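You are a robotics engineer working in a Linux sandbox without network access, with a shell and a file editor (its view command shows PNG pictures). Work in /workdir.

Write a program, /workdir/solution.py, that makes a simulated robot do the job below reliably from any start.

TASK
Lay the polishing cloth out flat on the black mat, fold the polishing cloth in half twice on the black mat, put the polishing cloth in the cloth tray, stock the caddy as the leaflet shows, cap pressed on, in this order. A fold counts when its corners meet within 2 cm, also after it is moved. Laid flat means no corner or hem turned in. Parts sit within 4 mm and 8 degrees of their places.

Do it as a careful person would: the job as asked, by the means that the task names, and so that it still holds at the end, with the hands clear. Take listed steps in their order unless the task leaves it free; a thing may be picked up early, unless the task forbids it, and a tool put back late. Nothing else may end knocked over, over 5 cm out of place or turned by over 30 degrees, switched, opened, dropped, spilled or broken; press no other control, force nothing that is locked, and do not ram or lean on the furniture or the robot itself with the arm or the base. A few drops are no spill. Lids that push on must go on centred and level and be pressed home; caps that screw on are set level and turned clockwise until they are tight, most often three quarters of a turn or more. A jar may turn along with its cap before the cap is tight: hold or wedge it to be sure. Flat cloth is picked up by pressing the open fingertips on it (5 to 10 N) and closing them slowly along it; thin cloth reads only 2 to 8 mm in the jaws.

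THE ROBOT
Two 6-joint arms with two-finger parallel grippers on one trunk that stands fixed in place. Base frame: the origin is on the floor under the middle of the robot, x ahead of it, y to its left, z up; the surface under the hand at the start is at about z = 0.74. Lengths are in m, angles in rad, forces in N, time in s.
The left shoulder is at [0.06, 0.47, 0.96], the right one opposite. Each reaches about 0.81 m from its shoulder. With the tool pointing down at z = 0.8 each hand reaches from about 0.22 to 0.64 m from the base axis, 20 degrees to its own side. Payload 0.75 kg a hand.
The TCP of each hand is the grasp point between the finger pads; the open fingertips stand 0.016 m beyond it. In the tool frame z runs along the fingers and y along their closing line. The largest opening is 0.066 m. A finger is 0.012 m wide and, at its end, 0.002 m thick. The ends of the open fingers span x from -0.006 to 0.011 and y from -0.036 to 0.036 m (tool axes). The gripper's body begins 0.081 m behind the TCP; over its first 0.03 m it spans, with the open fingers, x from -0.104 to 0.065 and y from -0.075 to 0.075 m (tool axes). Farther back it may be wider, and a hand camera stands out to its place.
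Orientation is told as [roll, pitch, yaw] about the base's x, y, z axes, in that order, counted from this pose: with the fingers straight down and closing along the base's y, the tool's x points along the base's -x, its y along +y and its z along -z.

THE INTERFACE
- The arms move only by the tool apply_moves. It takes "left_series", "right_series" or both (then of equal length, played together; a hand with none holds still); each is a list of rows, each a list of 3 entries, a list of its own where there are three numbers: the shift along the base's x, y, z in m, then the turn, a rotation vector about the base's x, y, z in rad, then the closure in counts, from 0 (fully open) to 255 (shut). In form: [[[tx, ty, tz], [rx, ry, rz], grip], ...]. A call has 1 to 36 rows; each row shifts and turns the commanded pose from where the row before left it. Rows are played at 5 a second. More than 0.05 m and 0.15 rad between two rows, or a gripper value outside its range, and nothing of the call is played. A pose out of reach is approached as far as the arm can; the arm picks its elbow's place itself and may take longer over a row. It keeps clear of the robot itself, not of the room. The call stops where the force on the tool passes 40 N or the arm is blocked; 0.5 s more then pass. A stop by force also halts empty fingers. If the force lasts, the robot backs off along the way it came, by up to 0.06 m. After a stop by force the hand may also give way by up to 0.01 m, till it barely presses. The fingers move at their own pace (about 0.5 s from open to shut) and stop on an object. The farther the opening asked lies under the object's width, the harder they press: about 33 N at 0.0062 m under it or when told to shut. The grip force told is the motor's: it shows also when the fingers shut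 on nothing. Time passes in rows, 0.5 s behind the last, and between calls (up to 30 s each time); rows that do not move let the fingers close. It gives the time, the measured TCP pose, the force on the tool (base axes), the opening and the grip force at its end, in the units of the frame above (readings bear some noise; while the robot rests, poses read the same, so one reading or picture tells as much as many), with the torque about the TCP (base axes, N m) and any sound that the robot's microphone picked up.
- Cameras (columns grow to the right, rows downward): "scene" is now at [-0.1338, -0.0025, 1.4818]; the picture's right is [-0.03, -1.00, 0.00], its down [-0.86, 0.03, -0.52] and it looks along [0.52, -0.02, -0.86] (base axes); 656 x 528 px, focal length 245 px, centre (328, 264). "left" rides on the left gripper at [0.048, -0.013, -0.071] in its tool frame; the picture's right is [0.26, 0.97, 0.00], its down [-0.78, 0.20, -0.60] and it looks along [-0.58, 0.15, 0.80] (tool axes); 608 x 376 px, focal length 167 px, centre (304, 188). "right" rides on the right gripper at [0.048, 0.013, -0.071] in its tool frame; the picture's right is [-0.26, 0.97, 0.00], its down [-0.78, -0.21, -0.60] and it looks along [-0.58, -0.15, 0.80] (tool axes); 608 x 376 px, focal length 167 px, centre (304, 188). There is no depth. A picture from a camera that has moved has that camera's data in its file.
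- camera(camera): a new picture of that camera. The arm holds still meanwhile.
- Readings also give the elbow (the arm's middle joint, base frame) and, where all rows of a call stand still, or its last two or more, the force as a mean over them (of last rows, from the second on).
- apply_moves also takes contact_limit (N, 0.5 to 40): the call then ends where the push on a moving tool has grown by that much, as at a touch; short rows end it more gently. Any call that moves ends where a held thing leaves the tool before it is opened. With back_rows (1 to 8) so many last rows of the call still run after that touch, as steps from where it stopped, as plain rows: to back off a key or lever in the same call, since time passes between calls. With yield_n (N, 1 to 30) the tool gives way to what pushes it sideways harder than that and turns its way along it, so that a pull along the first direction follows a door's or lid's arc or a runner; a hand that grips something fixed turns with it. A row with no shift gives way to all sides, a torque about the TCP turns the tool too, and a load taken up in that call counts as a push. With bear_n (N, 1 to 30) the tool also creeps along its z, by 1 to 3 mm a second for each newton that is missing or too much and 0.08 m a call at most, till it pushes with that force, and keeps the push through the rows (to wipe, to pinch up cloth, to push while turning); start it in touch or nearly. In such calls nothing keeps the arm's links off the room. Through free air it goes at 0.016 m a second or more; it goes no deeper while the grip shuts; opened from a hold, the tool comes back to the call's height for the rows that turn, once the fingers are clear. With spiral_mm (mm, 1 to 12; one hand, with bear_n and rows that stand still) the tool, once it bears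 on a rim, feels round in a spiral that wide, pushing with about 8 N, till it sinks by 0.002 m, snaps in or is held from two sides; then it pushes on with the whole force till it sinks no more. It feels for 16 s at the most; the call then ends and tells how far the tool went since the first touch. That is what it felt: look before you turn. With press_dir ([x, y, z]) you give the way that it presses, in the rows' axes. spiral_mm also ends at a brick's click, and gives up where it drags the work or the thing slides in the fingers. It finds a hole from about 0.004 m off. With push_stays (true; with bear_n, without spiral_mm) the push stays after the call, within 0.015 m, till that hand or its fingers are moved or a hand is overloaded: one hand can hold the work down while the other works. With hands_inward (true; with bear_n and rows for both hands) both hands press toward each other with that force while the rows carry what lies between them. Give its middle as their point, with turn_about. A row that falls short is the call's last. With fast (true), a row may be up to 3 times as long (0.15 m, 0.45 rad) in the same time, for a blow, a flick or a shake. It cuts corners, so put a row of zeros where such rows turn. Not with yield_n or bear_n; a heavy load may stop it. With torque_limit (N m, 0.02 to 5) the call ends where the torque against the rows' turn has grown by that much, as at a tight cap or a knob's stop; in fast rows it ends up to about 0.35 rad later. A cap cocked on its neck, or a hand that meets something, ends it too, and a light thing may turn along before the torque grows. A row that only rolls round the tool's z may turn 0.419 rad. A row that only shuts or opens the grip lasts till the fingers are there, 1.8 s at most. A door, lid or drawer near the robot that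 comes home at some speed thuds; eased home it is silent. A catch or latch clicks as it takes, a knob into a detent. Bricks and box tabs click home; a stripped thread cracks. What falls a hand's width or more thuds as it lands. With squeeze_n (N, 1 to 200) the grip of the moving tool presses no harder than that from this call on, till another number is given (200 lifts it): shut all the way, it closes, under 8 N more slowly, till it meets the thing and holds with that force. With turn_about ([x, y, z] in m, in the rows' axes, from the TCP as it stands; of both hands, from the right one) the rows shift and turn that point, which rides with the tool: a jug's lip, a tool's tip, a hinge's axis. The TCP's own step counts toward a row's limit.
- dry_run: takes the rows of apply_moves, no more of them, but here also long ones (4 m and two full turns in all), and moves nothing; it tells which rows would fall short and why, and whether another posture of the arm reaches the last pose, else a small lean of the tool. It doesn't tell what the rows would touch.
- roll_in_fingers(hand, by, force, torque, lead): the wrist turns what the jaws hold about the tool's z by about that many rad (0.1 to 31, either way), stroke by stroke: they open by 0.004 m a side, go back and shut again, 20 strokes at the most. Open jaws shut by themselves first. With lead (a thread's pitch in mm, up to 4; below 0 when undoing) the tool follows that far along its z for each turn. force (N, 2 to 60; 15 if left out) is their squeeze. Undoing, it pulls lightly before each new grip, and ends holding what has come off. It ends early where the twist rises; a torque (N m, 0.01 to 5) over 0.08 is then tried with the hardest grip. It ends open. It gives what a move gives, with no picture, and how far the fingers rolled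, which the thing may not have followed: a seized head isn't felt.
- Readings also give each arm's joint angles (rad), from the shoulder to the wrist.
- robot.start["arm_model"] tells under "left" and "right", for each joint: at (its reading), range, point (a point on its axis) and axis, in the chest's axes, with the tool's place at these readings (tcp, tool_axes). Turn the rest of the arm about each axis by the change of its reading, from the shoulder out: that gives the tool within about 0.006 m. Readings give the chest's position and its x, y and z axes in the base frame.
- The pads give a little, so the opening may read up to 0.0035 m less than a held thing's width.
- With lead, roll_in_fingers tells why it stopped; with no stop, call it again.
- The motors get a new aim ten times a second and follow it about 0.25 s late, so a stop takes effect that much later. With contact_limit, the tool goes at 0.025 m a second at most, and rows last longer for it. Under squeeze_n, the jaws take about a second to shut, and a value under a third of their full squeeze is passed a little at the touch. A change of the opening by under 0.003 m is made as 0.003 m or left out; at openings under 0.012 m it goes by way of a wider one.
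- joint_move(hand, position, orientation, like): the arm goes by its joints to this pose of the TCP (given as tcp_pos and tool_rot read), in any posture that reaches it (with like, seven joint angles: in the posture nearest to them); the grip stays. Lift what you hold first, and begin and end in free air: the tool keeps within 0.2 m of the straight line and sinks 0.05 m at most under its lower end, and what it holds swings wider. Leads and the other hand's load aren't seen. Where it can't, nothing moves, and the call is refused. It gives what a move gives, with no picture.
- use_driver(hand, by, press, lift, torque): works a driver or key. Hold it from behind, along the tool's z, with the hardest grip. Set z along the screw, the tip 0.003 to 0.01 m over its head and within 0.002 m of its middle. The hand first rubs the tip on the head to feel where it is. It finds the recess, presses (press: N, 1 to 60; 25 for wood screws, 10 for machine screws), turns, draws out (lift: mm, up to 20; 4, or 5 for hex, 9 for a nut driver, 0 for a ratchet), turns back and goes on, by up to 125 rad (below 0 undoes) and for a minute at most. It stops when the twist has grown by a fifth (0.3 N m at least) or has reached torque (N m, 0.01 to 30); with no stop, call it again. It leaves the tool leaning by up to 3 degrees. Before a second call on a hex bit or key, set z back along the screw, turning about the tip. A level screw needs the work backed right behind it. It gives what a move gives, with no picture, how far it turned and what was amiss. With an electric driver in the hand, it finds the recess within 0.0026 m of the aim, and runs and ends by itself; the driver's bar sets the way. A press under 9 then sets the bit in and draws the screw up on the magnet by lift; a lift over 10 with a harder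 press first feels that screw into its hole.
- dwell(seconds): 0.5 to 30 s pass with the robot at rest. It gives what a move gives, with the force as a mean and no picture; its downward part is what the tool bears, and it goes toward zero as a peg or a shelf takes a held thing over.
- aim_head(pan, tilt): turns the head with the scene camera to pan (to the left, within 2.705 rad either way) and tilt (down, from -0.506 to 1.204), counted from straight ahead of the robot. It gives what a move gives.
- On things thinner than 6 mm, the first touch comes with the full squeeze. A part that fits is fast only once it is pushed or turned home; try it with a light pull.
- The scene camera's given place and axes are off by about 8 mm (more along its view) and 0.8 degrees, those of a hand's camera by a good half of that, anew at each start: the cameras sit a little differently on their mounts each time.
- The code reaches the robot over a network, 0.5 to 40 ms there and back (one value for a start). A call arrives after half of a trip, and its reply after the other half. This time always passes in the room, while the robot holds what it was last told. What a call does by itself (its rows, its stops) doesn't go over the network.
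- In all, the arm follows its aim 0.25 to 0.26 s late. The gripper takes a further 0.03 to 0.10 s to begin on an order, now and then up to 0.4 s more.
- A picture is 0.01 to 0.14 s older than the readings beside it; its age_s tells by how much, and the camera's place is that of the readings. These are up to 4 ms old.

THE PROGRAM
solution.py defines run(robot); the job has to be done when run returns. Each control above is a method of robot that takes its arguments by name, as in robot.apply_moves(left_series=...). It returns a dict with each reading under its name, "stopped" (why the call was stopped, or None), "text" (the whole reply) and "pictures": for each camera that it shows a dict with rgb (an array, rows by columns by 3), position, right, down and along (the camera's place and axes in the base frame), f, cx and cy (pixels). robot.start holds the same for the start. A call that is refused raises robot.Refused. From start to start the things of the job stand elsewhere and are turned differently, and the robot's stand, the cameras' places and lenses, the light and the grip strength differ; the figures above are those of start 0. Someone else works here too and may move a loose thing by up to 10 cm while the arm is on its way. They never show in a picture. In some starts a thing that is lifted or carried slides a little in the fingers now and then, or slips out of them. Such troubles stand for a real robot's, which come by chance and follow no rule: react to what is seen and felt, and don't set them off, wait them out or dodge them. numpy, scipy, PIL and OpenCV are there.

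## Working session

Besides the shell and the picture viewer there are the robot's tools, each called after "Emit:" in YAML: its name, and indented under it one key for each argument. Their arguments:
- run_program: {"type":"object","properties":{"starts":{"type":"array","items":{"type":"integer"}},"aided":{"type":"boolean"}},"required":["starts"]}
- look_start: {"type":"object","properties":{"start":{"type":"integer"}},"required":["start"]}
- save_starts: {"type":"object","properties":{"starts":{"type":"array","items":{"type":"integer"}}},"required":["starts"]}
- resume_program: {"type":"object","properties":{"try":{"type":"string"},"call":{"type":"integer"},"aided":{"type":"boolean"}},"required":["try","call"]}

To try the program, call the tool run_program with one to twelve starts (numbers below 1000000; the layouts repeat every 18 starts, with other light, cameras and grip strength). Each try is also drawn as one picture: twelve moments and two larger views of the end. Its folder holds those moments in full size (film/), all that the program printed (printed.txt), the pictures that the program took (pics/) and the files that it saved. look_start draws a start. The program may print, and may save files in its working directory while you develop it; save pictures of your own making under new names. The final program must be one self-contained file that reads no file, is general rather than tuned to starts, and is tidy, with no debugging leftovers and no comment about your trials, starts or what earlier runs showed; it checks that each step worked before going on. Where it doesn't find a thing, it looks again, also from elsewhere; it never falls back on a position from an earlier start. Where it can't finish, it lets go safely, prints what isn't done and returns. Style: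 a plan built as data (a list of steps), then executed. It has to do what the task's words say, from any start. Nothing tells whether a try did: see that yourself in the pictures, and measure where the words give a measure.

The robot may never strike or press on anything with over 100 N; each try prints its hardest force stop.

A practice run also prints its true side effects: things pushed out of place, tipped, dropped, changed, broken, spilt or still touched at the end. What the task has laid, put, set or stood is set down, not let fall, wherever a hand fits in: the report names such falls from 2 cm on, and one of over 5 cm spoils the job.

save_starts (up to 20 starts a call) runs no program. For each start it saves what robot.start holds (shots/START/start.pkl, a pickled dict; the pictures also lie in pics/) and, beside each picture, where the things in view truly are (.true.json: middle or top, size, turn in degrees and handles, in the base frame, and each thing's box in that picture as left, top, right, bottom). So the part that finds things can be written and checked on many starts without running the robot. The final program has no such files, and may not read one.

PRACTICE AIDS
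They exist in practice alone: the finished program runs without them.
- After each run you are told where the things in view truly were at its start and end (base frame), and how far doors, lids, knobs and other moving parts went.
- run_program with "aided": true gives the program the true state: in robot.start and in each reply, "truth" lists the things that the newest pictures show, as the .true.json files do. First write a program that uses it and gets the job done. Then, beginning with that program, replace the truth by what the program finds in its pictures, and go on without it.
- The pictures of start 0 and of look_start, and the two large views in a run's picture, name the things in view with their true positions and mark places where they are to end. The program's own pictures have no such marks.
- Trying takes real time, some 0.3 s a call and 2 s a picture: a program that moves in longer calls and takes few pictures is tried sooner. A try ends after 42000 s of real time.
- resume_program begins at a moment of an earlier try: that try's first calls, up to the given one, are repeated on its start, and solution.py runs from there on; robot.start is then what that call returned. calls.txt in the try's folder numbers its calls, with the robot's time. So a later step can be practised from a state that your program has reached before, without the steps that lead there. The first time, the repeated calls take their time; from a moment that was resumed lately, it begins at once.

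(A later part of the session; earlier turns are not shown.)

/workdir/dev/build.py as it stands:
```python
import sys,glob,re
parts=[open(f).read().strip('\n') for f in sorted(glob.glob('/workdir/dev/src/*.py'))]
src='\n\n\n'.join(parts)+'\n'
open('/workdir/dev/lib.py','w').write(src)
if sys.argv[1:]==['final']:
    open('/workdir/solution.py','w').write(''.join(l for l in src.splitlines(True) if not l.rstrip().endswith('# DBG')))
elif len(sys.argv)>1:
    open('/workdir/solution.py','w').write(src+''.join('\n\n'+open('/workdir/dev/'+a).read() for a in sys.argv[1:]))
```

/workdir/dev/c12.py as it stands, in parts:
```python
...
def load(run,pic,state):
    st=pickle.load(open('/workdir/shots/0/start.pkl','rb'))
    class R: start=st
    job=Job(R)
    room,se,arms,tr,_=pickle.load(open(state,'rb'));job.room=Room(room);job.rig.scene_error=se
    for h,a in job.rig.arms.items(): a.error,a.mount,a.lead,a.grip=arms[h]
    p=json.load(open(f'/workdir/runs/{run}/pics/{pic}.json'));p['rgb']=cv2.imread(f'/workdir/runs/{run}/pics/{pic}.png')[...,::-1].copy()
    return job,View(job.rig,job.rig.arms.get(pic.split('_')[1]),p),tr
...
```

```bash
cd /workdir && cat dev/src/30_see.py dev/src/40_cloth.py; python3 dev/r14.py '148*'; cat dev/r14.py
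```

```text
# ---------------------------------------------------------------- seeing the things

TRAY_SIDE = 0.22
TRAY_FLOOR = TABLE + 0.004
TRAY_RIM = TABLE + 0.024


class Plan:
    """A picture redrawn as seen from above, on one level."""

    def __init__(self, view, z, low, high, step=0.001):
        self.low, self.step, self.z = np.asarray(low, float)[:2], step, z
        xs, ys = (np.arange(low[k], high[k], step) for k in (0, 1))
        self.places = np.dstack(np.meshgrid(xs, ys, [z], indexing="ij"))
        pixels = view.pixels(self.places).astype(np.float32)
        seen = view.shows(pixels) & ((self.places - view.place) @ view.axes[:, 2] > 0.01)
        self.rgb, self.balanced = (cv2.remap(image, pixels, None, cv2.INTER_CUBIC).astype(np.float32) * seen[..., None]
                                   for image in (view.rgb, view.balanced))

    def outline(self, mask):
        contours, _ = cv2.findContours(mask.astype(np.uint8), cv2.RETR_EXTERNAL, cv2.CHAIN_APPROX_NONE)
        contour = max(contours, key=cv2.contourArea)[:, 0, ::-1]
        return np.c_[self.low + self.step * contour, np.full(len(contour), self.z)]

    def at(self, image, points):
        cells = (np.asarray(points)[..., :2] - self.low) / self.step
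        return ndimage.map_coordinates(image.astype(np.float32), np.moveaxis(cells, -1, 0), order=1)


def table_plan(view, room, z, step=0.001):
    return Plan(view, z, (room.near - 0.01, room.right), (room.far - 0.12, room.left + 0.08), step)


def blobs(mask, least):
    """The mask's connected parts of at least `least` pixels, largest first."""
    count, labels, stats, _ = cv2.connectedComponentsWithStats(mask.astype(np.uint8))
    order = sorted(range(1, count), key=lambda k: -stats[k, 4])
    return [labels == k for k in order if stats[k, 4] >= least]


def is_yellow(c):
    r, g, b = c[..., 0], c[..., 1], c[..., 2]
    return (g > 0.64 * r) & (g < 1.08 * r) & (b < 0.47 * g) & (r > 40)


def is_pale(c):
    r, g, b = c[..., 0], c[..., 1], c[..., 2]
    return (b > 0.52 * r) & (b < 0.97 * r) & (g > 0.76 * r) & (g < 1.16 * r) & (r > 85)


def box_around(points):
    """The least rectangle round level points: middle, yaw of its first side, and sides."""
    (x, y), sides, angle = cv2.minAreaRect((points[:, :2] * 1000).astype(np.float32))
    return np.array([x / 1000, y / 1000, points[0, 2]]), np.radians(angle), np.array(sides) / 1000


@dataclass
class Tip:
    """A corner of the cloth's outline, the ways of its two edges, and how unlike a hem's corner it is."""
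    place: np.ndarray
    ways: list
    doubt: float


class Cloth:
    """The cloth's outline from above. Its corners run near left, near right, far right, far left;
    each lags behind a corner of the box round the outline, and a hem runs from it to the next."""

    def __init__(self, view, room, z=MAT_TOP + 0.001):
        self.plan = plan = table_plan(view, room, z)
        parts = blobs(is_yellow(plan.rgb), 4000)
        if not parts:
            raise Failed("the cloth is not in view")
        tint = np.minimum(plan.rgb[..., 0], plan.rgb[..., 1]) - plan.rgb[..., 2]
        rim = cv2.dilate(parts[0].astype(np.uint8), np.ones((5, 5))) > 0
        core = cv2.erode(parts[0].astype(np.uint8), np.ones((7, 7))) > 0
        self.mask = ndimage.binary_fill_holes(blobs(core | rim & (tint > 0.48 * np.median(tint[parts[0]])), 1)[0])
        self.outline = plan.outline(self.mask)
        self.area = self.mask.sum() * plan.step ** 2
        self.middle = plan.places[self.mask].mean(0)
        self.centre, yaw, sides = box_around(self.outline)
        quarter = int(np.round(yaw / (np.pi / 2)))
        self.yaw, self.sides = yaw - quarter * np.pi / 2, np.roll(sides, quarter)
        self.ahead, self.leftward = heading(self.yaw), heading(self.yaw + np.pi / 2)
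        normals = quarters(self.yaw) * np.tile(self.sides, 2)[:, None] / 2
        box = self.centre + normals + np.roll(normals, 1, 0)
        self.depth = ndimage.distance_transform_edt(self.mask) * plan.step
        if self.area < min(OPEN_AREA, 0.85 * sides.prod()):
            self.yaw = room.mat_yaw
        diagonals = quarters(self.yaw) + np.roll(quarters(self.yaw), 1, 0)
        self.corners = np.array([self.outline[np.argmax(self.outline @ d)] + 0.001 * d for d in diagonals])
        self.hems = np.linalg.norm(np.roll(self.corners, -1, 0) - self.corners, axis=1)
        self.lags = np.linalg.norm(box - self.corners, axis=1)

    @property
    def is_flat(self):
        """All four corners are out, and no hem is turned in."""
        edges = np.roll(self.corners, -1, 0) - self.corners
        inside = np.abs(np.cross(self.outline[:, None] - self.corners, edges)[..., 2] / self.hems).min(1)
        square = [tip.place for tip in self.tips() if tip.doubt < 1.6]
        return (self.hems.min() > 0.285 and self.area > 0.086 and inside.max() < 0.016
                and all(any(apart(corner, place) < 0.01 for place in square) for corner in self.corners))

    def tips(self):
        """Points of the outline that look like a corner of the hem."""
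        smooth = ndimage.gaussian_filter1d(self.outline, 1.5, axis=0, mode="wrap")
        run = np.r_[0.0, np.cumsum(np.linalg.norm(np.diff(smooth, axis=0), axis=1))]
        ring = np.stack([np.interp(np.arange(0.0, run[-1], 0.001), run, c) for c in smooth.T], 1)
        back, on = np.roll(ring, 24, 0) - ring, np.roll(ring, -24, 0) - ring
        sense = np.sign(np.cross(ring, np.roll(ring, -1, 0))[:, 2].sum())
        angles = np.arctan2(sense * np.cross(on, back)[:, 2], (on * back).sum(1)) % (2 * np.pi)
        tips = []
        for k in np.nonzero((angles == ndimage.minimum_filter1d(angles, 41, mode="wrap")) & (angles < 2.25))[0]:
            legs = [ring[(k + side * np.arange(7, 38)) % len(ring)] for side in (-1, 1)]
            ways = [unit(leg[-8:].mean(0) - leg[:8].mean(0)) for leg in legs]
            bent = sum(np.std(np.cross(leg, way)[:, 2]) for leg, way in zip(legs, ways))
            doubt = abs(np.arccos(np.clip(ways[0] @ ways[1], -1, 1)) - np.pi / 2) / 0.35 + bent / 0.002
            tips.append(Tip(ring[k] - 0.002 * unit(ways[0] + ways[1]), ways, doubt))
        return tips

    def free_mat(self, room, beyond=0.0):
        """For each place of the plan, how far it is from the mat's edge and from other things."""
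        plan = self.plan
        inside = room.mat_margin(plan.places) > 0
        bare = inside & ~ndimage.binary_dilation(self.mask, iterations=5)
        bright = plan.rgb.max(-1)
        things = ndimage.binary_opening(bare & (bright > 1.9 * np.percentile(bright[bare], 30)), iterations=3)
        things |= ndimage.binary_opening(~inside & ~self.mask & is_pale(plan.balanced), iterations=3)
        return ndimage.distance_transform_edt((room.mat_margin(plan.places) > -beyond) & ~things) * plan.step

    def rim(self, start, way):
        """Where a line from a point in the cloth leaves it."""
        line = start + np.arange(0.0, 0.45, 0.001)[:, None] * way
        return line[np.nonzero(self.plan.at(self.mask, line) > 0.5)[0].max(initial=0)]


def find_tray(view, room):
    """The tray's middle on its floor, and its yaw."""
    plan = Plan(view, TRAY_RIM, (room.near - 0.01, room.right + 0.01), (0.7, room.mat[1]), 0.002)
    white = ndimage.binary_fill_holes(ndimage.binary_closing(is_pale(plan.balanced), iterations=2))
    for part in blobs(cv2.morphologyEx(white.astype(np.uint8), cv2.MORPH_OPEN, np.ones((21, 21))), 8000):
        middle, yaw, sides = box_around(plan.outline(part))
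        if np.abs(sides - TRAY_SIDE).max() < 0.03:
            return at_height(middle, TRAY_FLOOR), (yaw + np.pi / 4) % (np.pi / 2) - np.pi / 4
    raise Failed("the tray is not in view")
# ---------------------------------------------------------------- handling the cloth

CLOTH_SIDE = 0.30
# The near, right, far and left hem are at least so long where they have no ruck.
SMOOTH_HEMS = np.array([0.294, 0.299, 0.294, 0.299])
CLOTH_IN_JAWS = 0.0009
PINCH_OPENING = 0.048
PINCH_FORCE = 8.0
DRAG_REACH = 0.69
STROKE_REACH = 0.71
FRONT = 0.29
OPEN_AREA = 0.07
# Way to go and height of the fingertips while the cloth, hanging from a hem, is drawn down on the mat.
LAY_OPEN = ((0.27, 0.32), (0.27, 0.30), (0.285, 0.27), (0.27, 0.245), (0.15, 0.145), (0.005, 0.014))


@dataclass
class Hold:
    """A pinch: its place, the tool's yaw and lean, and what it costs the arm."""
    arm: Arm
    point: np.ndarray
    yaw: float
    lean: float
    cost: float = 0.0

    def pose(self, height=0.0):
        axes = tool_axes(self.yaw, self.lean)
        return self.point + height * UP - axes @ FINGERTIP, axes


def surface_under(room, point):
    return at_height(point, MAT_TOP if room.mat_margin(point) > -0.02 else TABLE)


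def holds_at(arm, point, across, twist=0.0):
    """The ways to pinch at a point with the jaws closing about along `across`, best first."""
    holds = []
    for side, off, lean in itertools.product((-1, 1), np.unique([-twist, -twist / 2, 0.0, twist / 2, twist]),
                                             np.arange(-0.7, 0.75, 0.1)):
        hold = Hold(arm, point, bearing(across) + side * np.pi / 2 + off, lean)
        hold.cost = (max(arm.strain(hold.pose(h)) for h in (0.0, 0.03)) + 2 * abs(lean) + 2 * abs(off)
                     + 0.1 * abs(wrap(hold.yaw - arm.outward(point))))
        if np.isfinite(hold.cost):
            holds.append(hold)
    return sorted(holds, key=lambda hold: hold.cost)


def pinch(rig, holds, opening=PINCH_OPENING):
    """Presses the open fingertips on the cloth and gathers it between them."""
    for attempt in range(3):
        empty = [hold for hold in holds if attempt == 0 or hold.arm.width < CLOTH_IN_JAWS]
        for hold in empty:
            hold.arm.grip = closure(opening + 0.006 * attempt)
        if attempt == 0:
            rig.swing({h.arm: h.arm.within_reach(h.point + 0.09 * UP, h.pose()[1]) for h in holds})
        else:
            rig.follow({h.arm: [h.pose(0.025)] for h in empty}, 0.008)
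        low = {hold.arm: hold.pose(0.007) for hold in empty}
        rig.follow({arm: [pose] for arm, pose in low.items()}, 0.018)
        rig.settle(low, 0.001, 3)
        rig.press(low, PINCH_FORCE + 2 * attempt)
        rig.nudge({arm: 0 * UP for arm in low}, 255, rows=7)
        rig.ease(low)
        if all(hold.arm.width > CLOTH_IN_JAWS for hold in holds):
            return
    rig.open_to([hold.arm for hold in holds], opening)
    raise Failed("the fingers did not pick the cloth up")


def convey(rig, goals, pace):
    """Takes the hands to their poses; the cloth must stay in the jaws."""
    for _ in range(3):
        stopped = rig.follow({arm: [pose] for arm, pose in goals.items()}, pace)
        if any(arm.width < CLOTH_IN_JAWS / 2 for arm in goals):
            raise Failed("the cloth slipped out of the fingers")
        if not stopped:
            break
        if "left the tool" not in stopped:
            raise Failed("a hand struck something")


def carry(rig, routes, pace=0.018):
    """Takes the fingertips through their places and axes, leaning where the reach asks for it."""
    for station in zip(*routes.values()):
        convey(rig, {arm: arm.within_reach(*pose) for arm, pose in zip(routes, station)}, pace)


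def spread(rig, outward):
    """Lets go with the fingertips on the mat, so that they smooth the pinch out."""
    rig.press(outward, 5.0)
    rig.nudge({arm: way * PINCH_OPENING / 2 for arm, way in outward.items()}, closure(PINCH_OPENING), rows=5)
    rig.ease(outward)


def tauten(rig, most):
    """Parts the hands till the cloth between them is taut; gives their span."""
    span = apart(rig.left.tip, rig.right.tip)
    while span < most:
        line = unit(at_height(rig.left.tip - rig.right.tip, 0.0))
        carry(rig, {arm: [(arm.tip + arm.side * 0.004 * line, arm.pose[1])] for arm in rig.arms.values()})
        before, span = span, apart(rig.left.tip, rig.right.tip)
        if span < before + 0.003 or (rig.right.force - rig.left.force) @ line > 2 * 6.0:
            break
    return span


def best_place(cloth, room, yaw):
    """Where on the mat the open cloth has most room."""
    free = cloth.free_mat(room)
    side = np.linspace(-1, 1, 31)
    border = np.r_[[(a, b, 0) for a in side for b in (-1, 1)], [(a, b, 0) for a in (-1, 1) for b in side]]
    border = border @ rot_z(yaw).T * CLOTH_SIDE / 2
    steps = np.arange(-0.06, 0.061, 0.005)
    places = room.mat + np.array([(x, y, 0.0) for x in steps for y in steps])
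    clear = cloth.plan.at(free, places[:, None] + border).min(1)
    liked = room.mat + [-0.03, 0.0, 0.0]
    return places[np.argmax(np.minimum(clear, 0.03) - 0.1 * np.linalg.norm(places - liked, axis=1))]


def drag(job, cloth, goal):
    """Draws the cloth by its leading hem, raised so that it clears the mat's edge."""
    rig, room = job.rig, job.room
    way = max(quarters(room.mat_yaw), key=lambda n: n @ (goal - cloth.middle))
    normal = max(quarters(cloth.yaw), key=lambda n: n @ way)
    point = surface_under(room, cloth.rim(cloth.middle, way) - 0.02 * normal)
    length = (goal - point) @ way + (0.0 if cloth.area > OPEN_AREA else CLOTH_SIDE / 2)
    options = []
    for arm in rig.arms.values():
        steps = [s for s in np.linspace(0, max(length, 0.05), 41) if apart(point + s * way, arm.shoulder) < DRAG_REACH]
        for hold in holds_at(arm, point, np.cross(UP, normal), 0.3)[:1] if steps else ():
            options.append((max(steps) - 0.02 * hold.cost, max(steps), hold))
    if not options:
        raise Failed("the cloth is out of reach")
    _, length, hold = max(options, key=lambda option: option[0])
    pinch(rig, [hold], 0.045)
    axes = tool_axes(hold.yaw)
    carry(rig, {hold.arm: [(at_height(point + share * length * way, MAT_TOP + height), axes)
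                           for share, height in ((0.15, 0.03), (0.7, 0.03), (1.0, 0.01))]}, 0.02)
    spread(rig, {hold.arm: 0 * UP})


def stroke_routes(lines, turned=0.0):
    """Each hand's poses along its line, turning with the cloth; None where they are out of reach
    or the hands would meet."""
    if any(apart(point, arm.shoulder) > STROKE_REACH for arm, line in lines.items() for point in line):
        return None
    for ends in itertools.product((0.0, 1.3, -1.3), repeat=2):
        stations = {arm: list(zip(line, np.linspace(end - turned, end, len(line))))
                    for end, (arm, line) in zip(ends, lines.items())}
        if any(abs(yaw) > 0.5 and point[0] < FRONT for own in stations.values() for point, yaw in own):
            continue
        try:
            routes = {arm: [arm.within_reach(point, tool_axes(yaw)) for point, yaw in own]
                      for arm, own in stations.items()}
        except Failed:
            continue
        shapes = [[arm.balls(arm.inverse(*pose), 0.0) for pose in route] for arm, route in routes.items()]
        if min(gap_between(a, b) for a, b in zip(*shapes)) > 0.02:
            return routes
    return None


def corner_strokes(job, cloth, goal):
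    """Strokes that take the two corners that lag most toward their places round `goal`."""
    rig, room = job.rig, job.room
    normals = quarters(room.mat_yaw)
    wanted = goal + (normals + np.roll(normals, 1, 0)) * CLOTH_SIDE / 2
    lags = [(wanted - cloth.corners)[[k, (k + 1) % 4]].mean(0) @ normals[k] for k in range(4)]
    partly_off = room.mat_margin(cloth.corners[[0, 3]]).min() < -0.02 and lags[1] > 0.03
    usable = cloth.plan.places[(cloth.depth > 0.011) & (cloth.free_mat(room, 0.02) > 0.028)]
    for k in [1] if partly_off else np.argsort(lags)[::-1][:2]:
        ends = [k, (k + 1) % 4]
        if not len(usable):
            break
        starts = np.array([at_height(usable[np.linalg.norm(usable - c, axis=1).argmin()], MAT_TOP)
                           for c in cloth.corners[ends]])
        offsets = (starts - cloth.corners[ends]) * [1, 1, 0]
        if np.linalg.norm(offsets, axis=1).max() > 0.08:
            continue
        goals = wanted[ends] + offsets @ rot_z(room.mat_yaw - cloth.yaw).T
        if partly_off:
            goals += min(0.0, (starts[0] - goals[0]) @ normals[2]) * normals[2]
        for share, arms in itertools.product(np.arange(1.0, 0.19, -0.05), itertools.permutations(rig.arms.values())):
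            routes = stroke_routes({arm: np.linspace(a, a + share * (b - a), 4) for arm, a, b in zip(arms, starts, goals)})
            if routes:
                return routes
    return None


def stretch_strokes(job, cloth):
    """Where a ruck shortens a hem: strokes of both hands that draw its ends apart."""
    k = np.argmax(SMOOTH_HEMS - cloth.hems)
    if cloth.hems[k] > SMOOTH_HEMS[k] or cloth.lags.max() > 0.04 or cloth.area < OPEN_AREA:
        return None
    ends = cloth.corners[[k, (k + 1) % 4]]
    along, pull = unit(ends[1] - ends[0]), min(CLOTH_SIDE - cloth.hems[k], 0.035) / 2 + 0.009
    for inset, arms in itertools.product((0.025, 0.05, 0.075, 0.1), itertools.permutations(job.rig.arms.values())):
        middle = at_height(ends.mean(0) + inset * np.cross(UP, along), MAT_TOP)
        routes = stroke_routes({arm: cloth.rim(middle, way) + np.outer([-0.02, pull - 0.02], way)
                                for arm, way in zip(arms, (along, -along))})
        if routes:
            return routes
    return None


def stroke(rig, routes, opening=0.004):
    """Presses the fingertips on the cloth and slides it with them."""
    for arm in routes:
        arm.grip = closure(opening)
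    rig.swing({arm: arm.within_reach(place + axes @ FINGERTIP + 0.08 * UP, axes)
               for arm, ((place, axes), *_) in routes.items()})
    low = {arm: (route[0][0] + 0.008 * UP, route[0][1]) for arm, route in routes.items()}
    rig.follow({arm: [pose] for arm, pose in low.items()}, 0.018)
    rig.settle(low, 0.0015, 2)
    rig.press(routes, 5.0)
    heights = {arm: (arm.place - route[0][0])[2] * UP for arm, route in routes.items()}
    stopped = rig.follow({arm: [(place + heights[arm], axes) for place, axes in route[1:]]
                          for arm, route in routes.items()}, 0.012, bear_n=3, press_dir=[0, 0, -1])
    for arm in routes:
        arm.push = np.zeros(6)
    rig.nudge(dict.fromkeys(routes, 0.025 * UP))
    if stopped:
        raise Failed("a hand struck something")


def hang_and_lay(rig, holds, stations):
    """Lifts both pinches till the cloth hangs, draws it taut, and takes it through the stations."""
    middle = (rig.left.tip + rig.right.tip) / 2
    spokes = [(hold.arm.tip - middle) * [1, 1, 0] for hold in holds]

    def go(route, pace):
        carry(rig, {hold.arm: [(np.array([x, middle[1], MAT_TOP + height]) + spoke, rot_y(-tilt) @ hold.pose()[1])
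                               for x, height, tilt in route] for hold, spoke in zip(holds, spokes)}, pace)

    go([(middle[0], stations[0][1], 0.0)], 0.02)
    span = tauten(rig, apart(*spokes) + 0.006)
    spokes = [span / 2 * unit(spoke) for spoke in spokes]
    go(stations[:1], 0.02)
    rig.call("dwell", seconds=1.0)
    probe(rig, 'freed')  # DBG
    go(stations[1:], 0.015)


def shake_out(job, cloth, goal):
    """Hangs the cloth from the sounder of its near and far hems, and lays it down behind that."""
    way = -1 if cloth.hems[0] - cloth.lags[:2].sum() > cloth.hems[2] - cloth.lags[2:].sum() else 1
    corners, holds = cloth.corners[[0, 1] if way < 0 else [3, 2]], []
    leftward = unit(corners[0] - corners[1])
    inward = way * np.cross(UP, leftward)
    for arm, corner in zip(job.rig.arms.values(), corners):
        point = cloth.rim(corner - 0.03 * arm.side * leftward + 0.05 * inward, -inward) + 0.018 * inward
        holds += holds_at(arm, surface_under(job.room, point), leftward, 0.2)[:1]
    if len(holds) < 2 or apart(*corners) < 0.24:
        raise Failed("the hands cannot take two corners")
    pinch(job.rig, holds, 0.045)
    end = goal[0] + way * (CLOTH_SIDE / 2 - 0.018)
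    hang_and_lay(job.rig, holds, [(end - way * to_go, height, 0.0) for to_go, height in LAY_OPEN])
    spread(job.rig, {hold.arm: hold.arm.side * leftward for hold in holds})


def lay_flat(job):
    """Drags and strokes the cloth to its place, stretches it there, and shakes it out where that is in vain."""
    stretches, patience = 4, 5
    for _ in range(20):
        cloth = Cloth(job.overview(), job.room)
        goal = best_place(cloth, job.room, job.room.mat_yaw)
        in_place = (apart(cloth.centre, goal) < 0.02
                    and cloth.plan.at(cloth.free_mat(job.room), cloth.outline).min() > 0.006)
        patience -= apart(cloth.centre, goal) < 0.1 and not cloth.is_flat
        stretch = in_place and stretches and stretch_strokes(job, cloth)
        report(job, cloth, in_place)  # DBG
        if in_place and cloth.is_flat and not stretch:
            return
        try:
            if not patience:
                stretches, patience = 4, 5
                note('SHAKE')  # DBG
                shake_out(job, cloth, goal)
            elif stretch:
                stretches -= 1
                stroke(job.rig, stretch)
            elif routes := corner_strokes(job, cloth, goal):
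                stroke(job.rig, routes)
            else:
                drag(job, cloth, goal)
        except Failed as trouble:
            print(f"Laying the cloth out again: {trouble}.")
            let_cloth_go(job)
    raise Failed("the cloth does not lie flat")


def let_cloth_go(job):
    """Lowers whatever cloth hangs from the jaws to the mat, and opens them."""
    rig = job.rig
    holding = [arm for arm in rig.arms.values()
               if arm.grip == 255 and arm.width > CLOTH_IN_JAWS / 2 and arm.tip[2] > MAT_TOP + 0.05]
    if holding:
        rig.follow({arm: [arm.within_reach(at_height(arm.tip + [0.05, 0, 0], MAT_TOP + 0.025), arm.pose[1])]
                    for arm in holding}, 0.02)
    rig.open_to(rig.arms.values(), PINCH_OPENING)


503 near-est   -9   1   -2  -2 |far-est   11  -5    7  -3 |grip  -43  20  -40  20 |held   36  16   41  11 |L-L1  -34 -39 |L1mv    1  -3 |rel    9  22   15  16 |end   11   0   22 -11
504 near-est  -22   1    0   0 |far-est    0  -2  -21  30 |grip  -27  20  -50  18 |held   17  24   39  21 |L-L1  -41 -42 |L1mv   -1   9 |rel    1  21    6  27 |end  -23  -4    4  -1
509 near-est   -8   1   -2  -2 |far-est    6   2    1  -2 |grip  -46  22  -38  28 |held   23  36   38  23 |L-L1  -37 -35 |L1mv    0  -2 |rel    9   2   -3  14 |end   -3   6    0   5
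521 near-est   -5   2   -3  -1 |far-est    4   5    3   2 |grip  -46  24  -40  27 |held   35  32   36  26 |L-L1  -41 -31 |L1mv    0  -3 |rel    0  11   -1  12 |end   -3  15   -3  10
522 near-est   -4  -2   -2  -1 |far-est    3   2    4  -1 |grip  -46  14  -47  10 |held   37  26   42  11 |L-L1  -39 -35 |L1mv    2   5 |rel    5  20    7  17 |end    0   6    7 -12
524 near-est   -3   1    1   0 |far-est    7   1    7   0 |grip  -40  24  -36  16 |held   31  24   28   4 |L-L1  -39 -33 |L1mv    1  -3 |rel    1  14    0  29 |end   -6   8  -10   3
527 near-est   -3   2   -1  -1 |far-est    3   0    2  -2 |grip  -43  30  -42  35 |held   37  29   44  24 |L-L1  -44 -35 |L1mv    3   0 |rel    2  10    1  11 |end   -6   6    0   2
539 near-est   -5   4   -1  -1 |far-est    5  -1    4   0 |grip  -47  23  -53  24 |held   41  24   10  14 |L-L1  -39 -35 |L1mv    3   0 |rel    1  16   46  18 |end    1   6   15  -2
540 near-est   -6   0   -3  -3 |far-est    0   3    0   1 |grip  -39  28  -34  16 |held   31  27   29  -3 |L-L1  -46 -30 |L1mv   -4  -6 |rel   -6  19   -9  47 |end  -14  21  -19  19
542 near-est  -11  -7   -2  -2 |far-est   10   3    3   0 |grip  -43  25  -52  12 |held   32  27   19  23 |L-L1  -32 -36 |L1mv   -3   5 |rel    6  16   35   3 |end    8   4   24 -13
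545 near-est   -4   1   -2  -2 |far-est    2   2   -1   1 |grip  -49  24  -48  25 |held   34  35   48  22 |L-L1  -42 -34 |L1mv   -5  -2 |rel    5   4   -3  12 |end    3   9    9   4
import sys,glob,pickle,numpy as np
mm=lambda v:(np.asarray(v)*1e3).round().astype(int)
for d in sorted(glob.glob('runs/'+sys.argv[1])):
    try: R=pickle.load(open(d+'/res.pkl','rb'))
    except Exception: continue
    g=lambda tag,st=None:[r for r in R if r['tag']==tag and (st is None or r['stage']==st)]
    if not g('end','f2'): continue
    b,l,s,h,sm,e=g('before')[-1],g('lifted')[-1],g('spine')[-1],g('held')[-1],g('smooth')[-1],g('end','f2')[-1]
    # order: c[[1,2,3,0]] = L1..L4
    f=lambda v:'%4d%4d'%tuple(mm(v)[:2])
    c=lambda r:r['c'][[1,2,3,0]]
    print(d[-3:],'near-est',f(b['extra'][0]-c(b)[2]),f(b['extra'][0]-c(b)[3]),'|far-est',f(s['extra'][3]-c(s)[0]),f(s['extra'][3]-c(s)[1]),'|grip',f(c(s)[2]-s['L']),f(c(s)[3]-s['L']),'|held',f(c(h)[2]-h['L']),f(c(h)[3]-h['L']),'|L-L1',f(h['L']-c(h)[0]),'|L1mv',f(c(e)[0]-c(s)[0]),'|rel',f(c(e)[2]-c(h)[2]),f(c(e)[3]-c(h)[3]),'|end',f(c(e)[2]-c(e)[0]),f(c(e)[3]-c(e)[0]))
```

```bash
cd /workdir && cat dev/tv.py; python3 dev/build.py; python3 dev/tv.py '148*' turn,f2,tray 6 0.17 2>&1 | tail -3
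```

```text
# tv.py RUN stage[,stage] cols half [tag]: top views centred on the cloth at the recorded stage ends
import sys,glob,json,os,cv2,pickle,numpy as np
run,stages,cols,half=sys.argv[1],sys.argv[2].split(','),int(sys.argv[3]),float(sys.argv[4]); ims=[]; N=1900//cols
for st in stages:
  for r in sorted(glob.glob(f'/workdir/runs/{run}')):
    if not os.path.exists(r+'/res.pkl'): continue
    rec=[x for x in pickle.load(open(r+'/res.pkl','rb')) if x['stage']==st.split(':')[0] and x['tag']==(st+':end').split(':')[1]]
    if not rec: continue
    calls=[l.split() for l in open(r+'/calls.txt') if l.split() and l.split()[0].isdigit()]
    pics=sorted(glob.glob(r+'/pics/*.png'),key=lambda f:int(os.path.basename(f).split('_')[0]))
    n=sum(1 for c in calls if c[3].startswith('camera') and int(c[0])>rec[-1]['call']); f=pics[len(pics)-1-n]
    j=json.load(open(f[:-4]+'.json')); im=cv2.imread(f)
    def top(c,half,N):
        X,Y=np.meshgrid(np.linspace(c[0]+half,c[0]-half,N),np.linspace(c[1]+half,c[1]-half,N),indexing='ij'); P=np.dstack([X,Y,X*0+.747])-j['position']
        c3=P@np.array([j['right'],j['down'],j['along']]).T
        return cv2.remap(im,(c3[...,:2]/c3[...,2:]*j['f']+[j['cx']-.5,j['cy']-.5]).astype(np.float32),None,cv2.INTER_CUBIC),X,Y
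    o,X,Y=top(rec[-1]['c'].mean(0),.25,100); o=o.astype(float); m=(o[...,1]>.64*o[...,2])&(o[...,1]<1.08*o[...,2])&(o[...,0]<.47*o[...,1])&(o[...,2]>60)
    o=top((np.median(X[m]),np.median(Y[m])),half,N)[0]; cv2.putText(o,r[-3:]+' '+st,(4,14),0,.45,(0,0,255),2); ims.append(o)
while len(ims)%cols: ims.append(ims[0]*0)
cv2.imwrite('/workdir/v/a.png',np.vstack([np.hstack(ims[i:i+cols]) for i in range(0,len(ims),cols)]))
```

View /workdir/v/a.png

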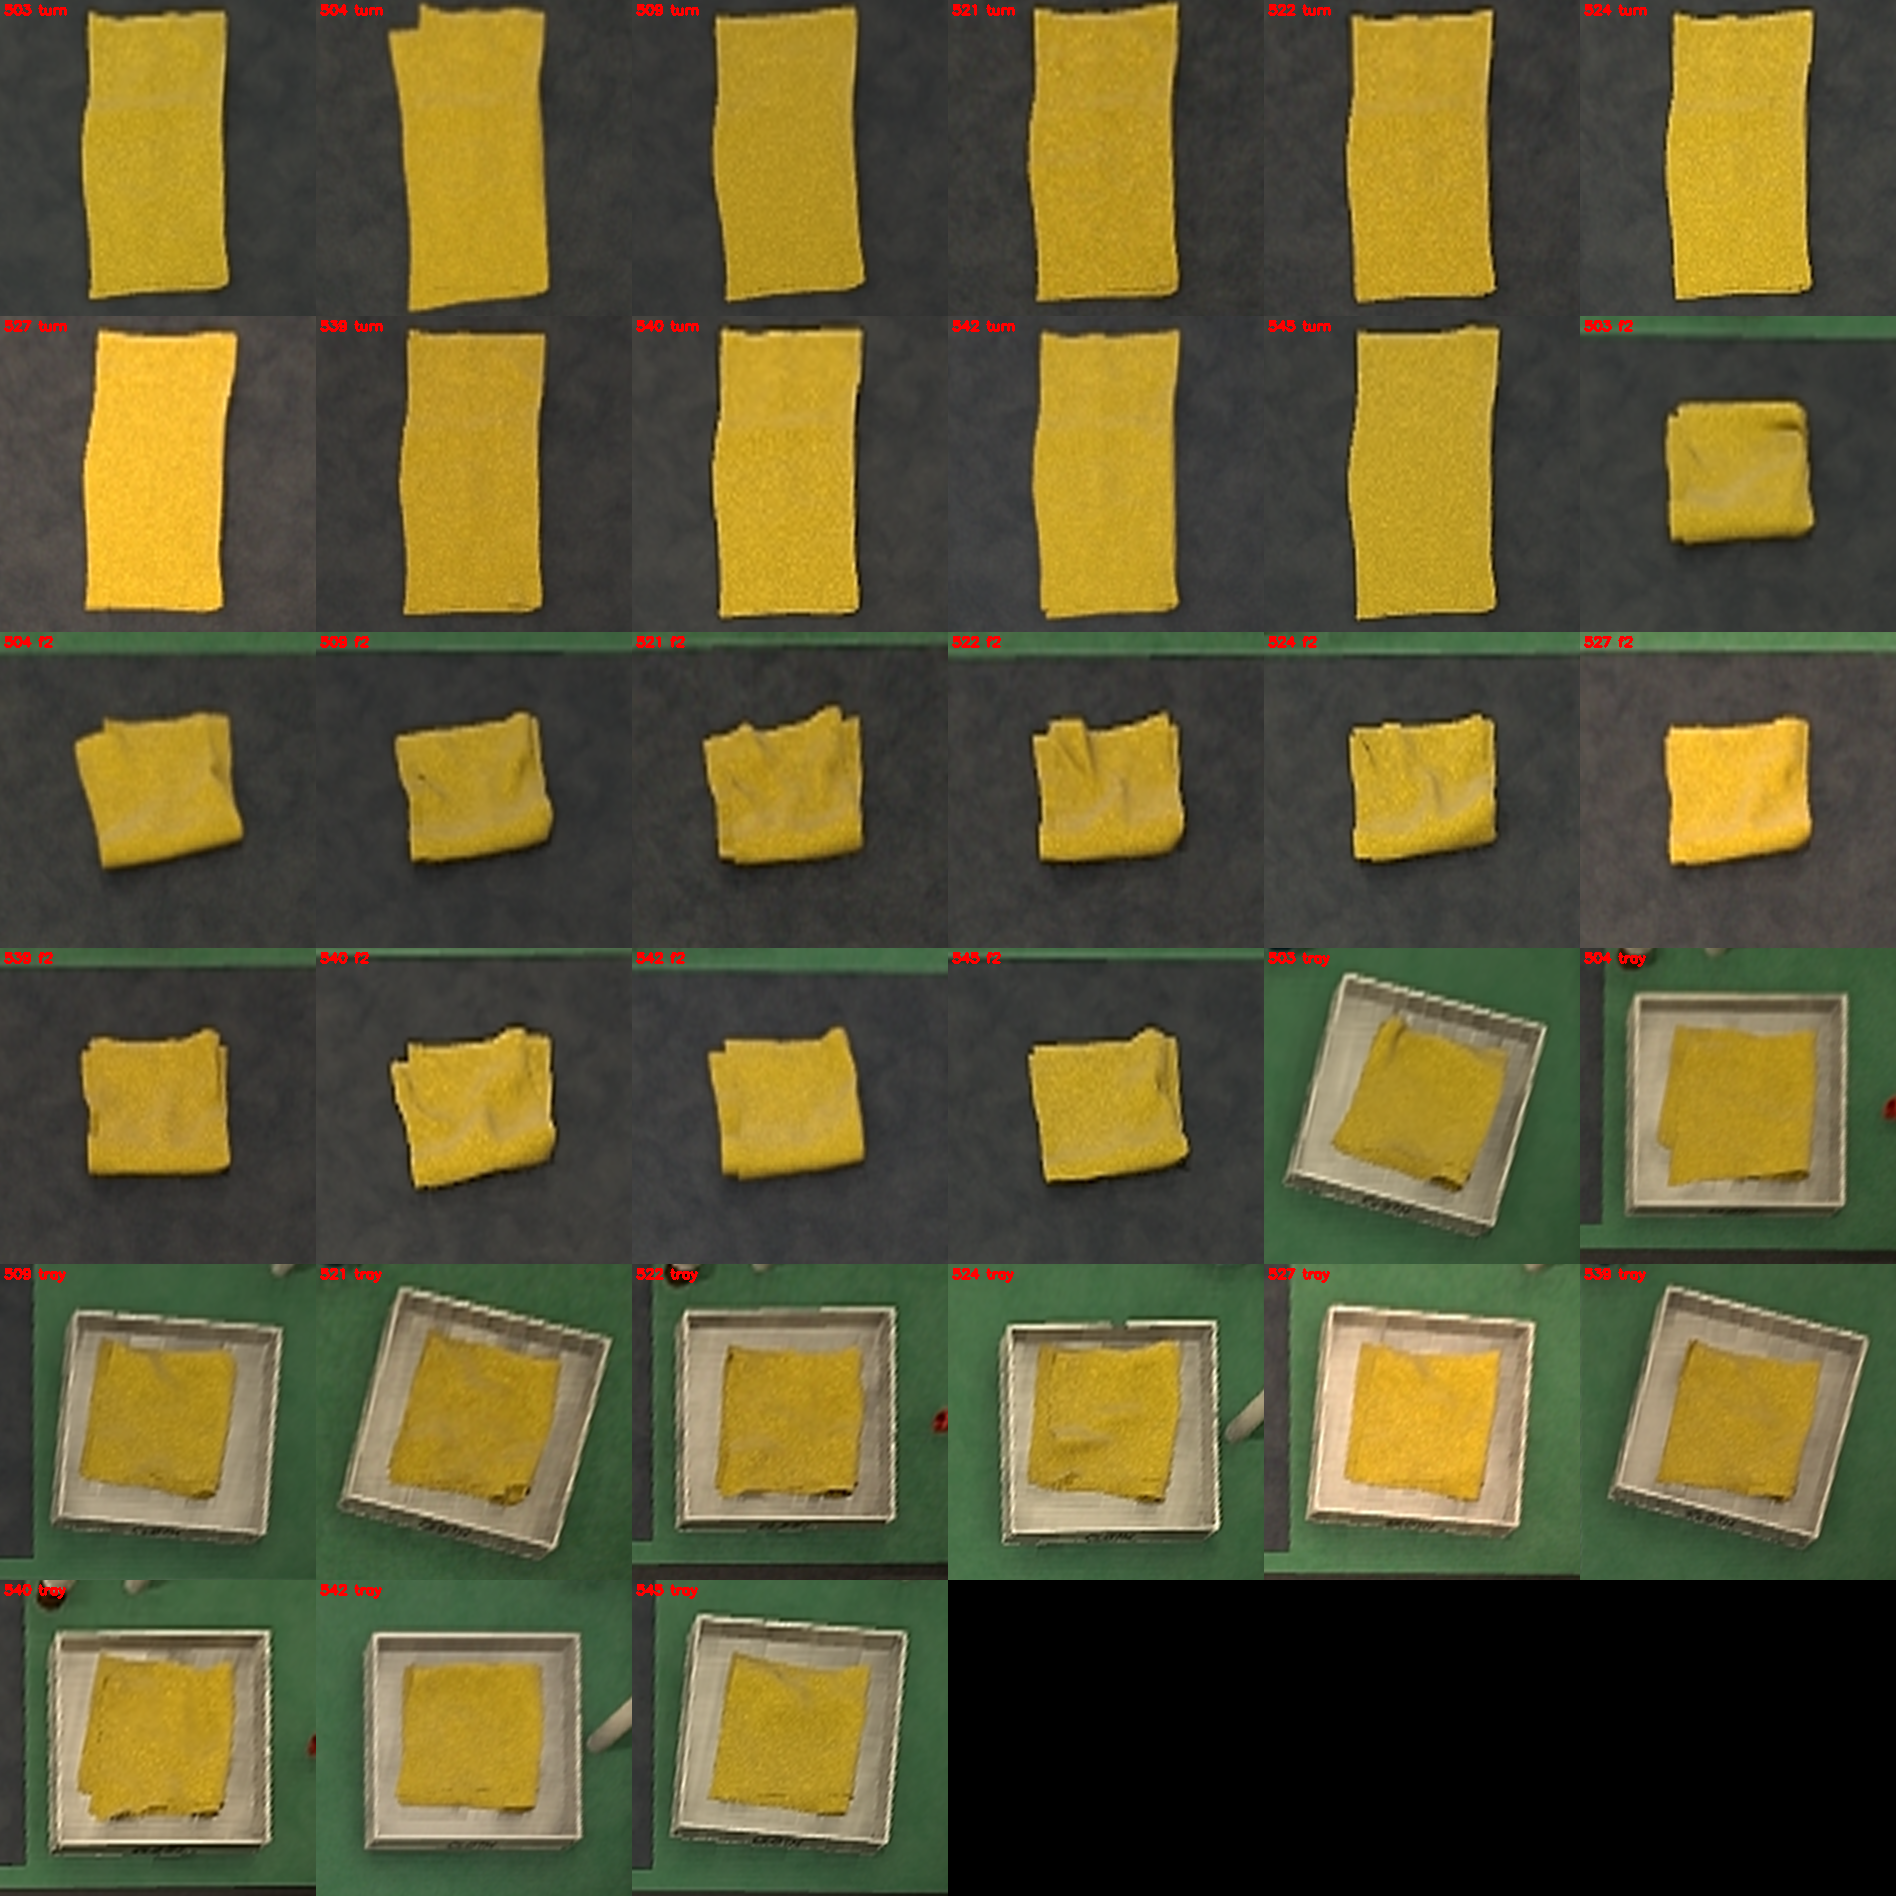

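```bash
cd /workdir && cat > dev/r15.py <<'E'
# r15.py PATTERN...: fold-2 error statistics
import sys,glob,pickle,numpy as np
np.set_printoptions(precision=1,suppress=True,linewidth=200)
rows=[]
for d in sorted(sum([glob.glob('runs/'+p) for p in sys.argv[1:]],[])):
    try: R=pickle.load(open(d+'/res.pkl','rb'))
    except Exception: continue
    g=lambda tag,st=None:[r for r in R if r['tag']==tag and (st is None or r['stage']==st)]
    if not g('end','f2') or not g('held'): continue
    c=lambda r:r['c'][[1,2,3,0]]*1e3
    b,s,h,e=g('before')[-1],g('spine')[-1],g('held')[-1],g('end','f2')[-1]
    W=lambda c:max(np.linalg.norm(p-q) for p in c for q in c)
    t=g('end','tray'); n=int(d.split('start')[1])
    tip=h['L']*1e3; low=c(e)[:2].mean(0)
    row=np.r_[(c(b)[1]-c(b)[0])[:2],(c(b)[3]-c(b)[2])[:2],(tip-c(s)[:2].mean(0))[:2],(low-c(s)[:2].mean(0))[:2],(c(e)[2]-tip)[:2],(c(e)[3]-tip)[:2],(c(e)[1]-c(e)[0])[:2],(c(e)[2]-low)[:2],(c(e)[3]-low)[:2],np.ptp(c(e)[:,2]),W(c(e)),W(c(t[-1])) if t else np.nan]
    rows.append((n%18 in (0,2,17),row))
    print(d[5:8],n,'%2d'%(n%18),' '.join('%3.0f'%v+(' |' if k%2 and k<18 else '') for k,v in enumerate(row)))
print('           L2-L1    |L4-L3 bef|tip-low  |low moved|L3-tip   |L4-tip   |L2-L1 end|L3-low   |L4-low   | dz   W tray')
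for cr in (False,True):
    a=np.array([r for k,r in rows if k==cr and r[-2]<45 and abs(r[0])<20])
    if len(a): print('crumpled' if cr else 'plain',len(a)); print(np.nanmean(a,0)); print(np.nanstd(a,0))
E
python3 dev/r15.py '125*' '129*' '148*'
```

```text
125 456  6   5   2 |  -5   1 | -40 -38 |  -6   6 |  26  45 |  35  40 |   4   3 |  -9   0 |   0  -4 |   5  11  13
125 457  7   3   2 |  -5   1 | -37 -38 |  -6  -0 |  34  39 |  37  32 |   3   2 |   3   2 |   5  -5 |   5   9   9
125 458  8   4   0 |  -3   2 | -40 -35 |  -7   3 |  39  47 |  42  47 |   3   1 |   5   9 |   8   9 |   4  14  16
125 459  9   4   3 |  -5   2 | -35 -37 |   0  -1 |  37  38 |  37  33 |   5   3 |   2   2 |   1  -3 |   5   6   8
125 460 10   6  -4 |  -5  -2 | -36 -35 |  -7  -1 |  37  40 |  47  29 |   6  -3 |   8   6 |  18  -5 |   8  24  11
125 461 11   3   1 |  -3   2 | -41 -34 |   0  -1 |  37  41 |  37  42 |   3   0 |  -4   8 |  -4   9 |   5  11  16
125 462 12   4   1 |  -7  -0 | -40 -36 |   5   2 |  42  44 |  48  34 |   4   2 |  -3   6 |   3  -4 |   5  12   9
125 463 13   4   2 |  -5   1 | -42 -35 |  -3  -4 |  35  42 |  39  36 |   3   2 |  -3  11 |   0   5 |   5  12  18
125 464 14   3   2 |  -4   4 | -36 -37 |  -3  -4 |  45  31 |  46  27 |   3   3 |  11  -2 |  12  -6 |   9  17  12
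125 465 15   2  -0 |  -3   1 | -36 -40 |  -3   2 |  33  41 |  34  39 |   1   1 |   0  -1 |   1  -3 |   5   6   7
125 466 16   2   2 |  -2   3 | -40 -37 |  -3   5 |  41  37 |  42  28 |   2   2 |   4  -5 |   5 -14 |   5  16   9
125 469  1   3   6 |  -3   3 | -37 -36 |  -0  -3 |  39  42 |  42  37 |   1   7 |   2   9 |   5   4 |   5  13  19
129 468  0  -0   3 |   3  -1 | -36 -42 |  -4   0 |  37  40 |  46  23 |  -0   2 |   5  -3 |  13 -20 |  13  26  19
129 470  2   3   5 |  -3   2 | -36 -37 |  -4   1 |  37  40 |  40  32 |   3   6 |   4   1 |   8  -7 |   5  12  10
129 471  3   3   0 |  -5   2 | -44 -39 |  -5  -0 |  37  37 |  39  30 |  -0   2 |  -2  -2 |   0  -9 |   7  11   6
129 472  4   5   1 |  -4   1 | -39 -43 |  -8   3 |  34  45 |  39  35 |   4   2 |   3  -2 |   8 -12 |   5  16   6
129 473  5   5  -1 |  -6   2 | -43 -38 |  -1  -3 |  35  32 |  45  28 |   5  -1 |  -7  -3 |   3  -6 |   7  11   9
129 485 17   3   1 |  -5   1 | -39 -43 |  -2  15 |  42  48 |  45  42 |   3   1 |   5 -10 |   8 -16 |   5  19  13
129 486  0   4  -3 |  -5   1 | -38 -39 |  -1   1 |  38  40 |  40  34 |   4  -2 |   1  -1 |   3  -7 |   6  11   9
129 488  2   3   1 |  -4   4 | -39 -39 |  -1   4 |  39  37 |  42  32 |   2   2 |   1  -7 |   4 -12 |   6  13  13
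129 491  5   0  -4 |  -4   2 | -49 -39 |  -2  -5 |  37  36 |  37  34 |   1  -3 | -10   2 | -10   0 |   6  11  20
148 503 17   3  -3 |  -7   3 | -35 -40 |   2  -2 |  45  38 |  56  27 |   6  -0 |   8  -0 |  19 -11 |   5  25  15
148 504  0  22 -34 | -22   2 | -53 -24 |  -0   9 |  18  45 |  45  48 |  23 -31 | -35  11 |  -8  14 |   8  54  53
148 509  5   5   4 |  -6   4 | -37 -36 |   0  -2 |  32  38 |  35  37 |   5   4 |  -6   4 |  -3   3 |   5   8  10
148 521 17   1   3 |  -2   3 | -39 -32 |   0  -2 |  35  43 |  35  38 |   1   4 |  -4  13 |  -4   8 |   5  16  19
148 522  0  -0   3 |  -2  -1 | -39 -36 |   3   6 |  41  46 |  49  28 |   1   4 |  -1   4 |   7 -14 |  10  20  13
148 524  2  -0   2 |  -3   1 | -37 -34 |   2  -2 |  31  38 |  28  33 |   2   3 |  -7   6 | -11   1 |  15  18  20
148 527  5   2   2 |  -2   3 | -43 -34 |   3   0 |  39  39 |  45  35 |   2   2 |  -7   5 |  -1   1 |   6   9  11
148 539 17   2  -2 |  -4   5 | -39 -34 |   3   0 |  42  40 |  56  32 |   2  -1 |  -0   6 |  14  -1 |   5  17  14
148 540  0  -0   2 |  -3   3 | -43 -32 |  -3  -6 |  25  46 |  20  44 |   1   2 | -15  20 | -20  18 |  13  30  40
148 542  2   7   2 |  -9  -5 | -37 -36 |  -3   5 |  38  43 |  54  26 |   8   4 |   4   2 |  20 -15 |   5  27  15
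148 545  5   3   1 |  -2   3 | -43 -33 |  -4  -2 |  39  39 |  45  34 |   4   1 |   1   9 |   7   4 |   5  11  13
           L2-L1    |L4-L3 bef|tip-low  |low moved|L3-tip   |L4-tip   |L2-L1 end|L3-low   |L4-low   | dz   W tray
plain 19
[  3.5   1.1  -4.2   1.8 -39.9 -36.7  -2.7  -0.3  36.7  39.6  40.5  34.5   3.1   1.6  -0.5   3.1   3.3  -2.    5.6  12.1  11.6]
[1.4 2.3 1.4 1.4 3.4 2.3 3.4 3.1 4.1 4.  4.4 5.  1.6 2.2 5.6 4.5 6.  6.2 1.2 3.9 4.2]
crumpled 12
[  2.2   1.2  -3.7   1.3 -37.9 -37.   -0.5   1.7  37.7  41.5  42.5  32.5   2.7   2.1   0.3   2.7   5.1  -6.3   7.8  19.5  16.8]
[ 2.   2.4  2.8  2.6  2.   3.6  2.5  5.1  5.2  3.4 10.7  6.   2.2  2.2  6.   7.8 11.3 10.5  3.7  6.   7.8]
```

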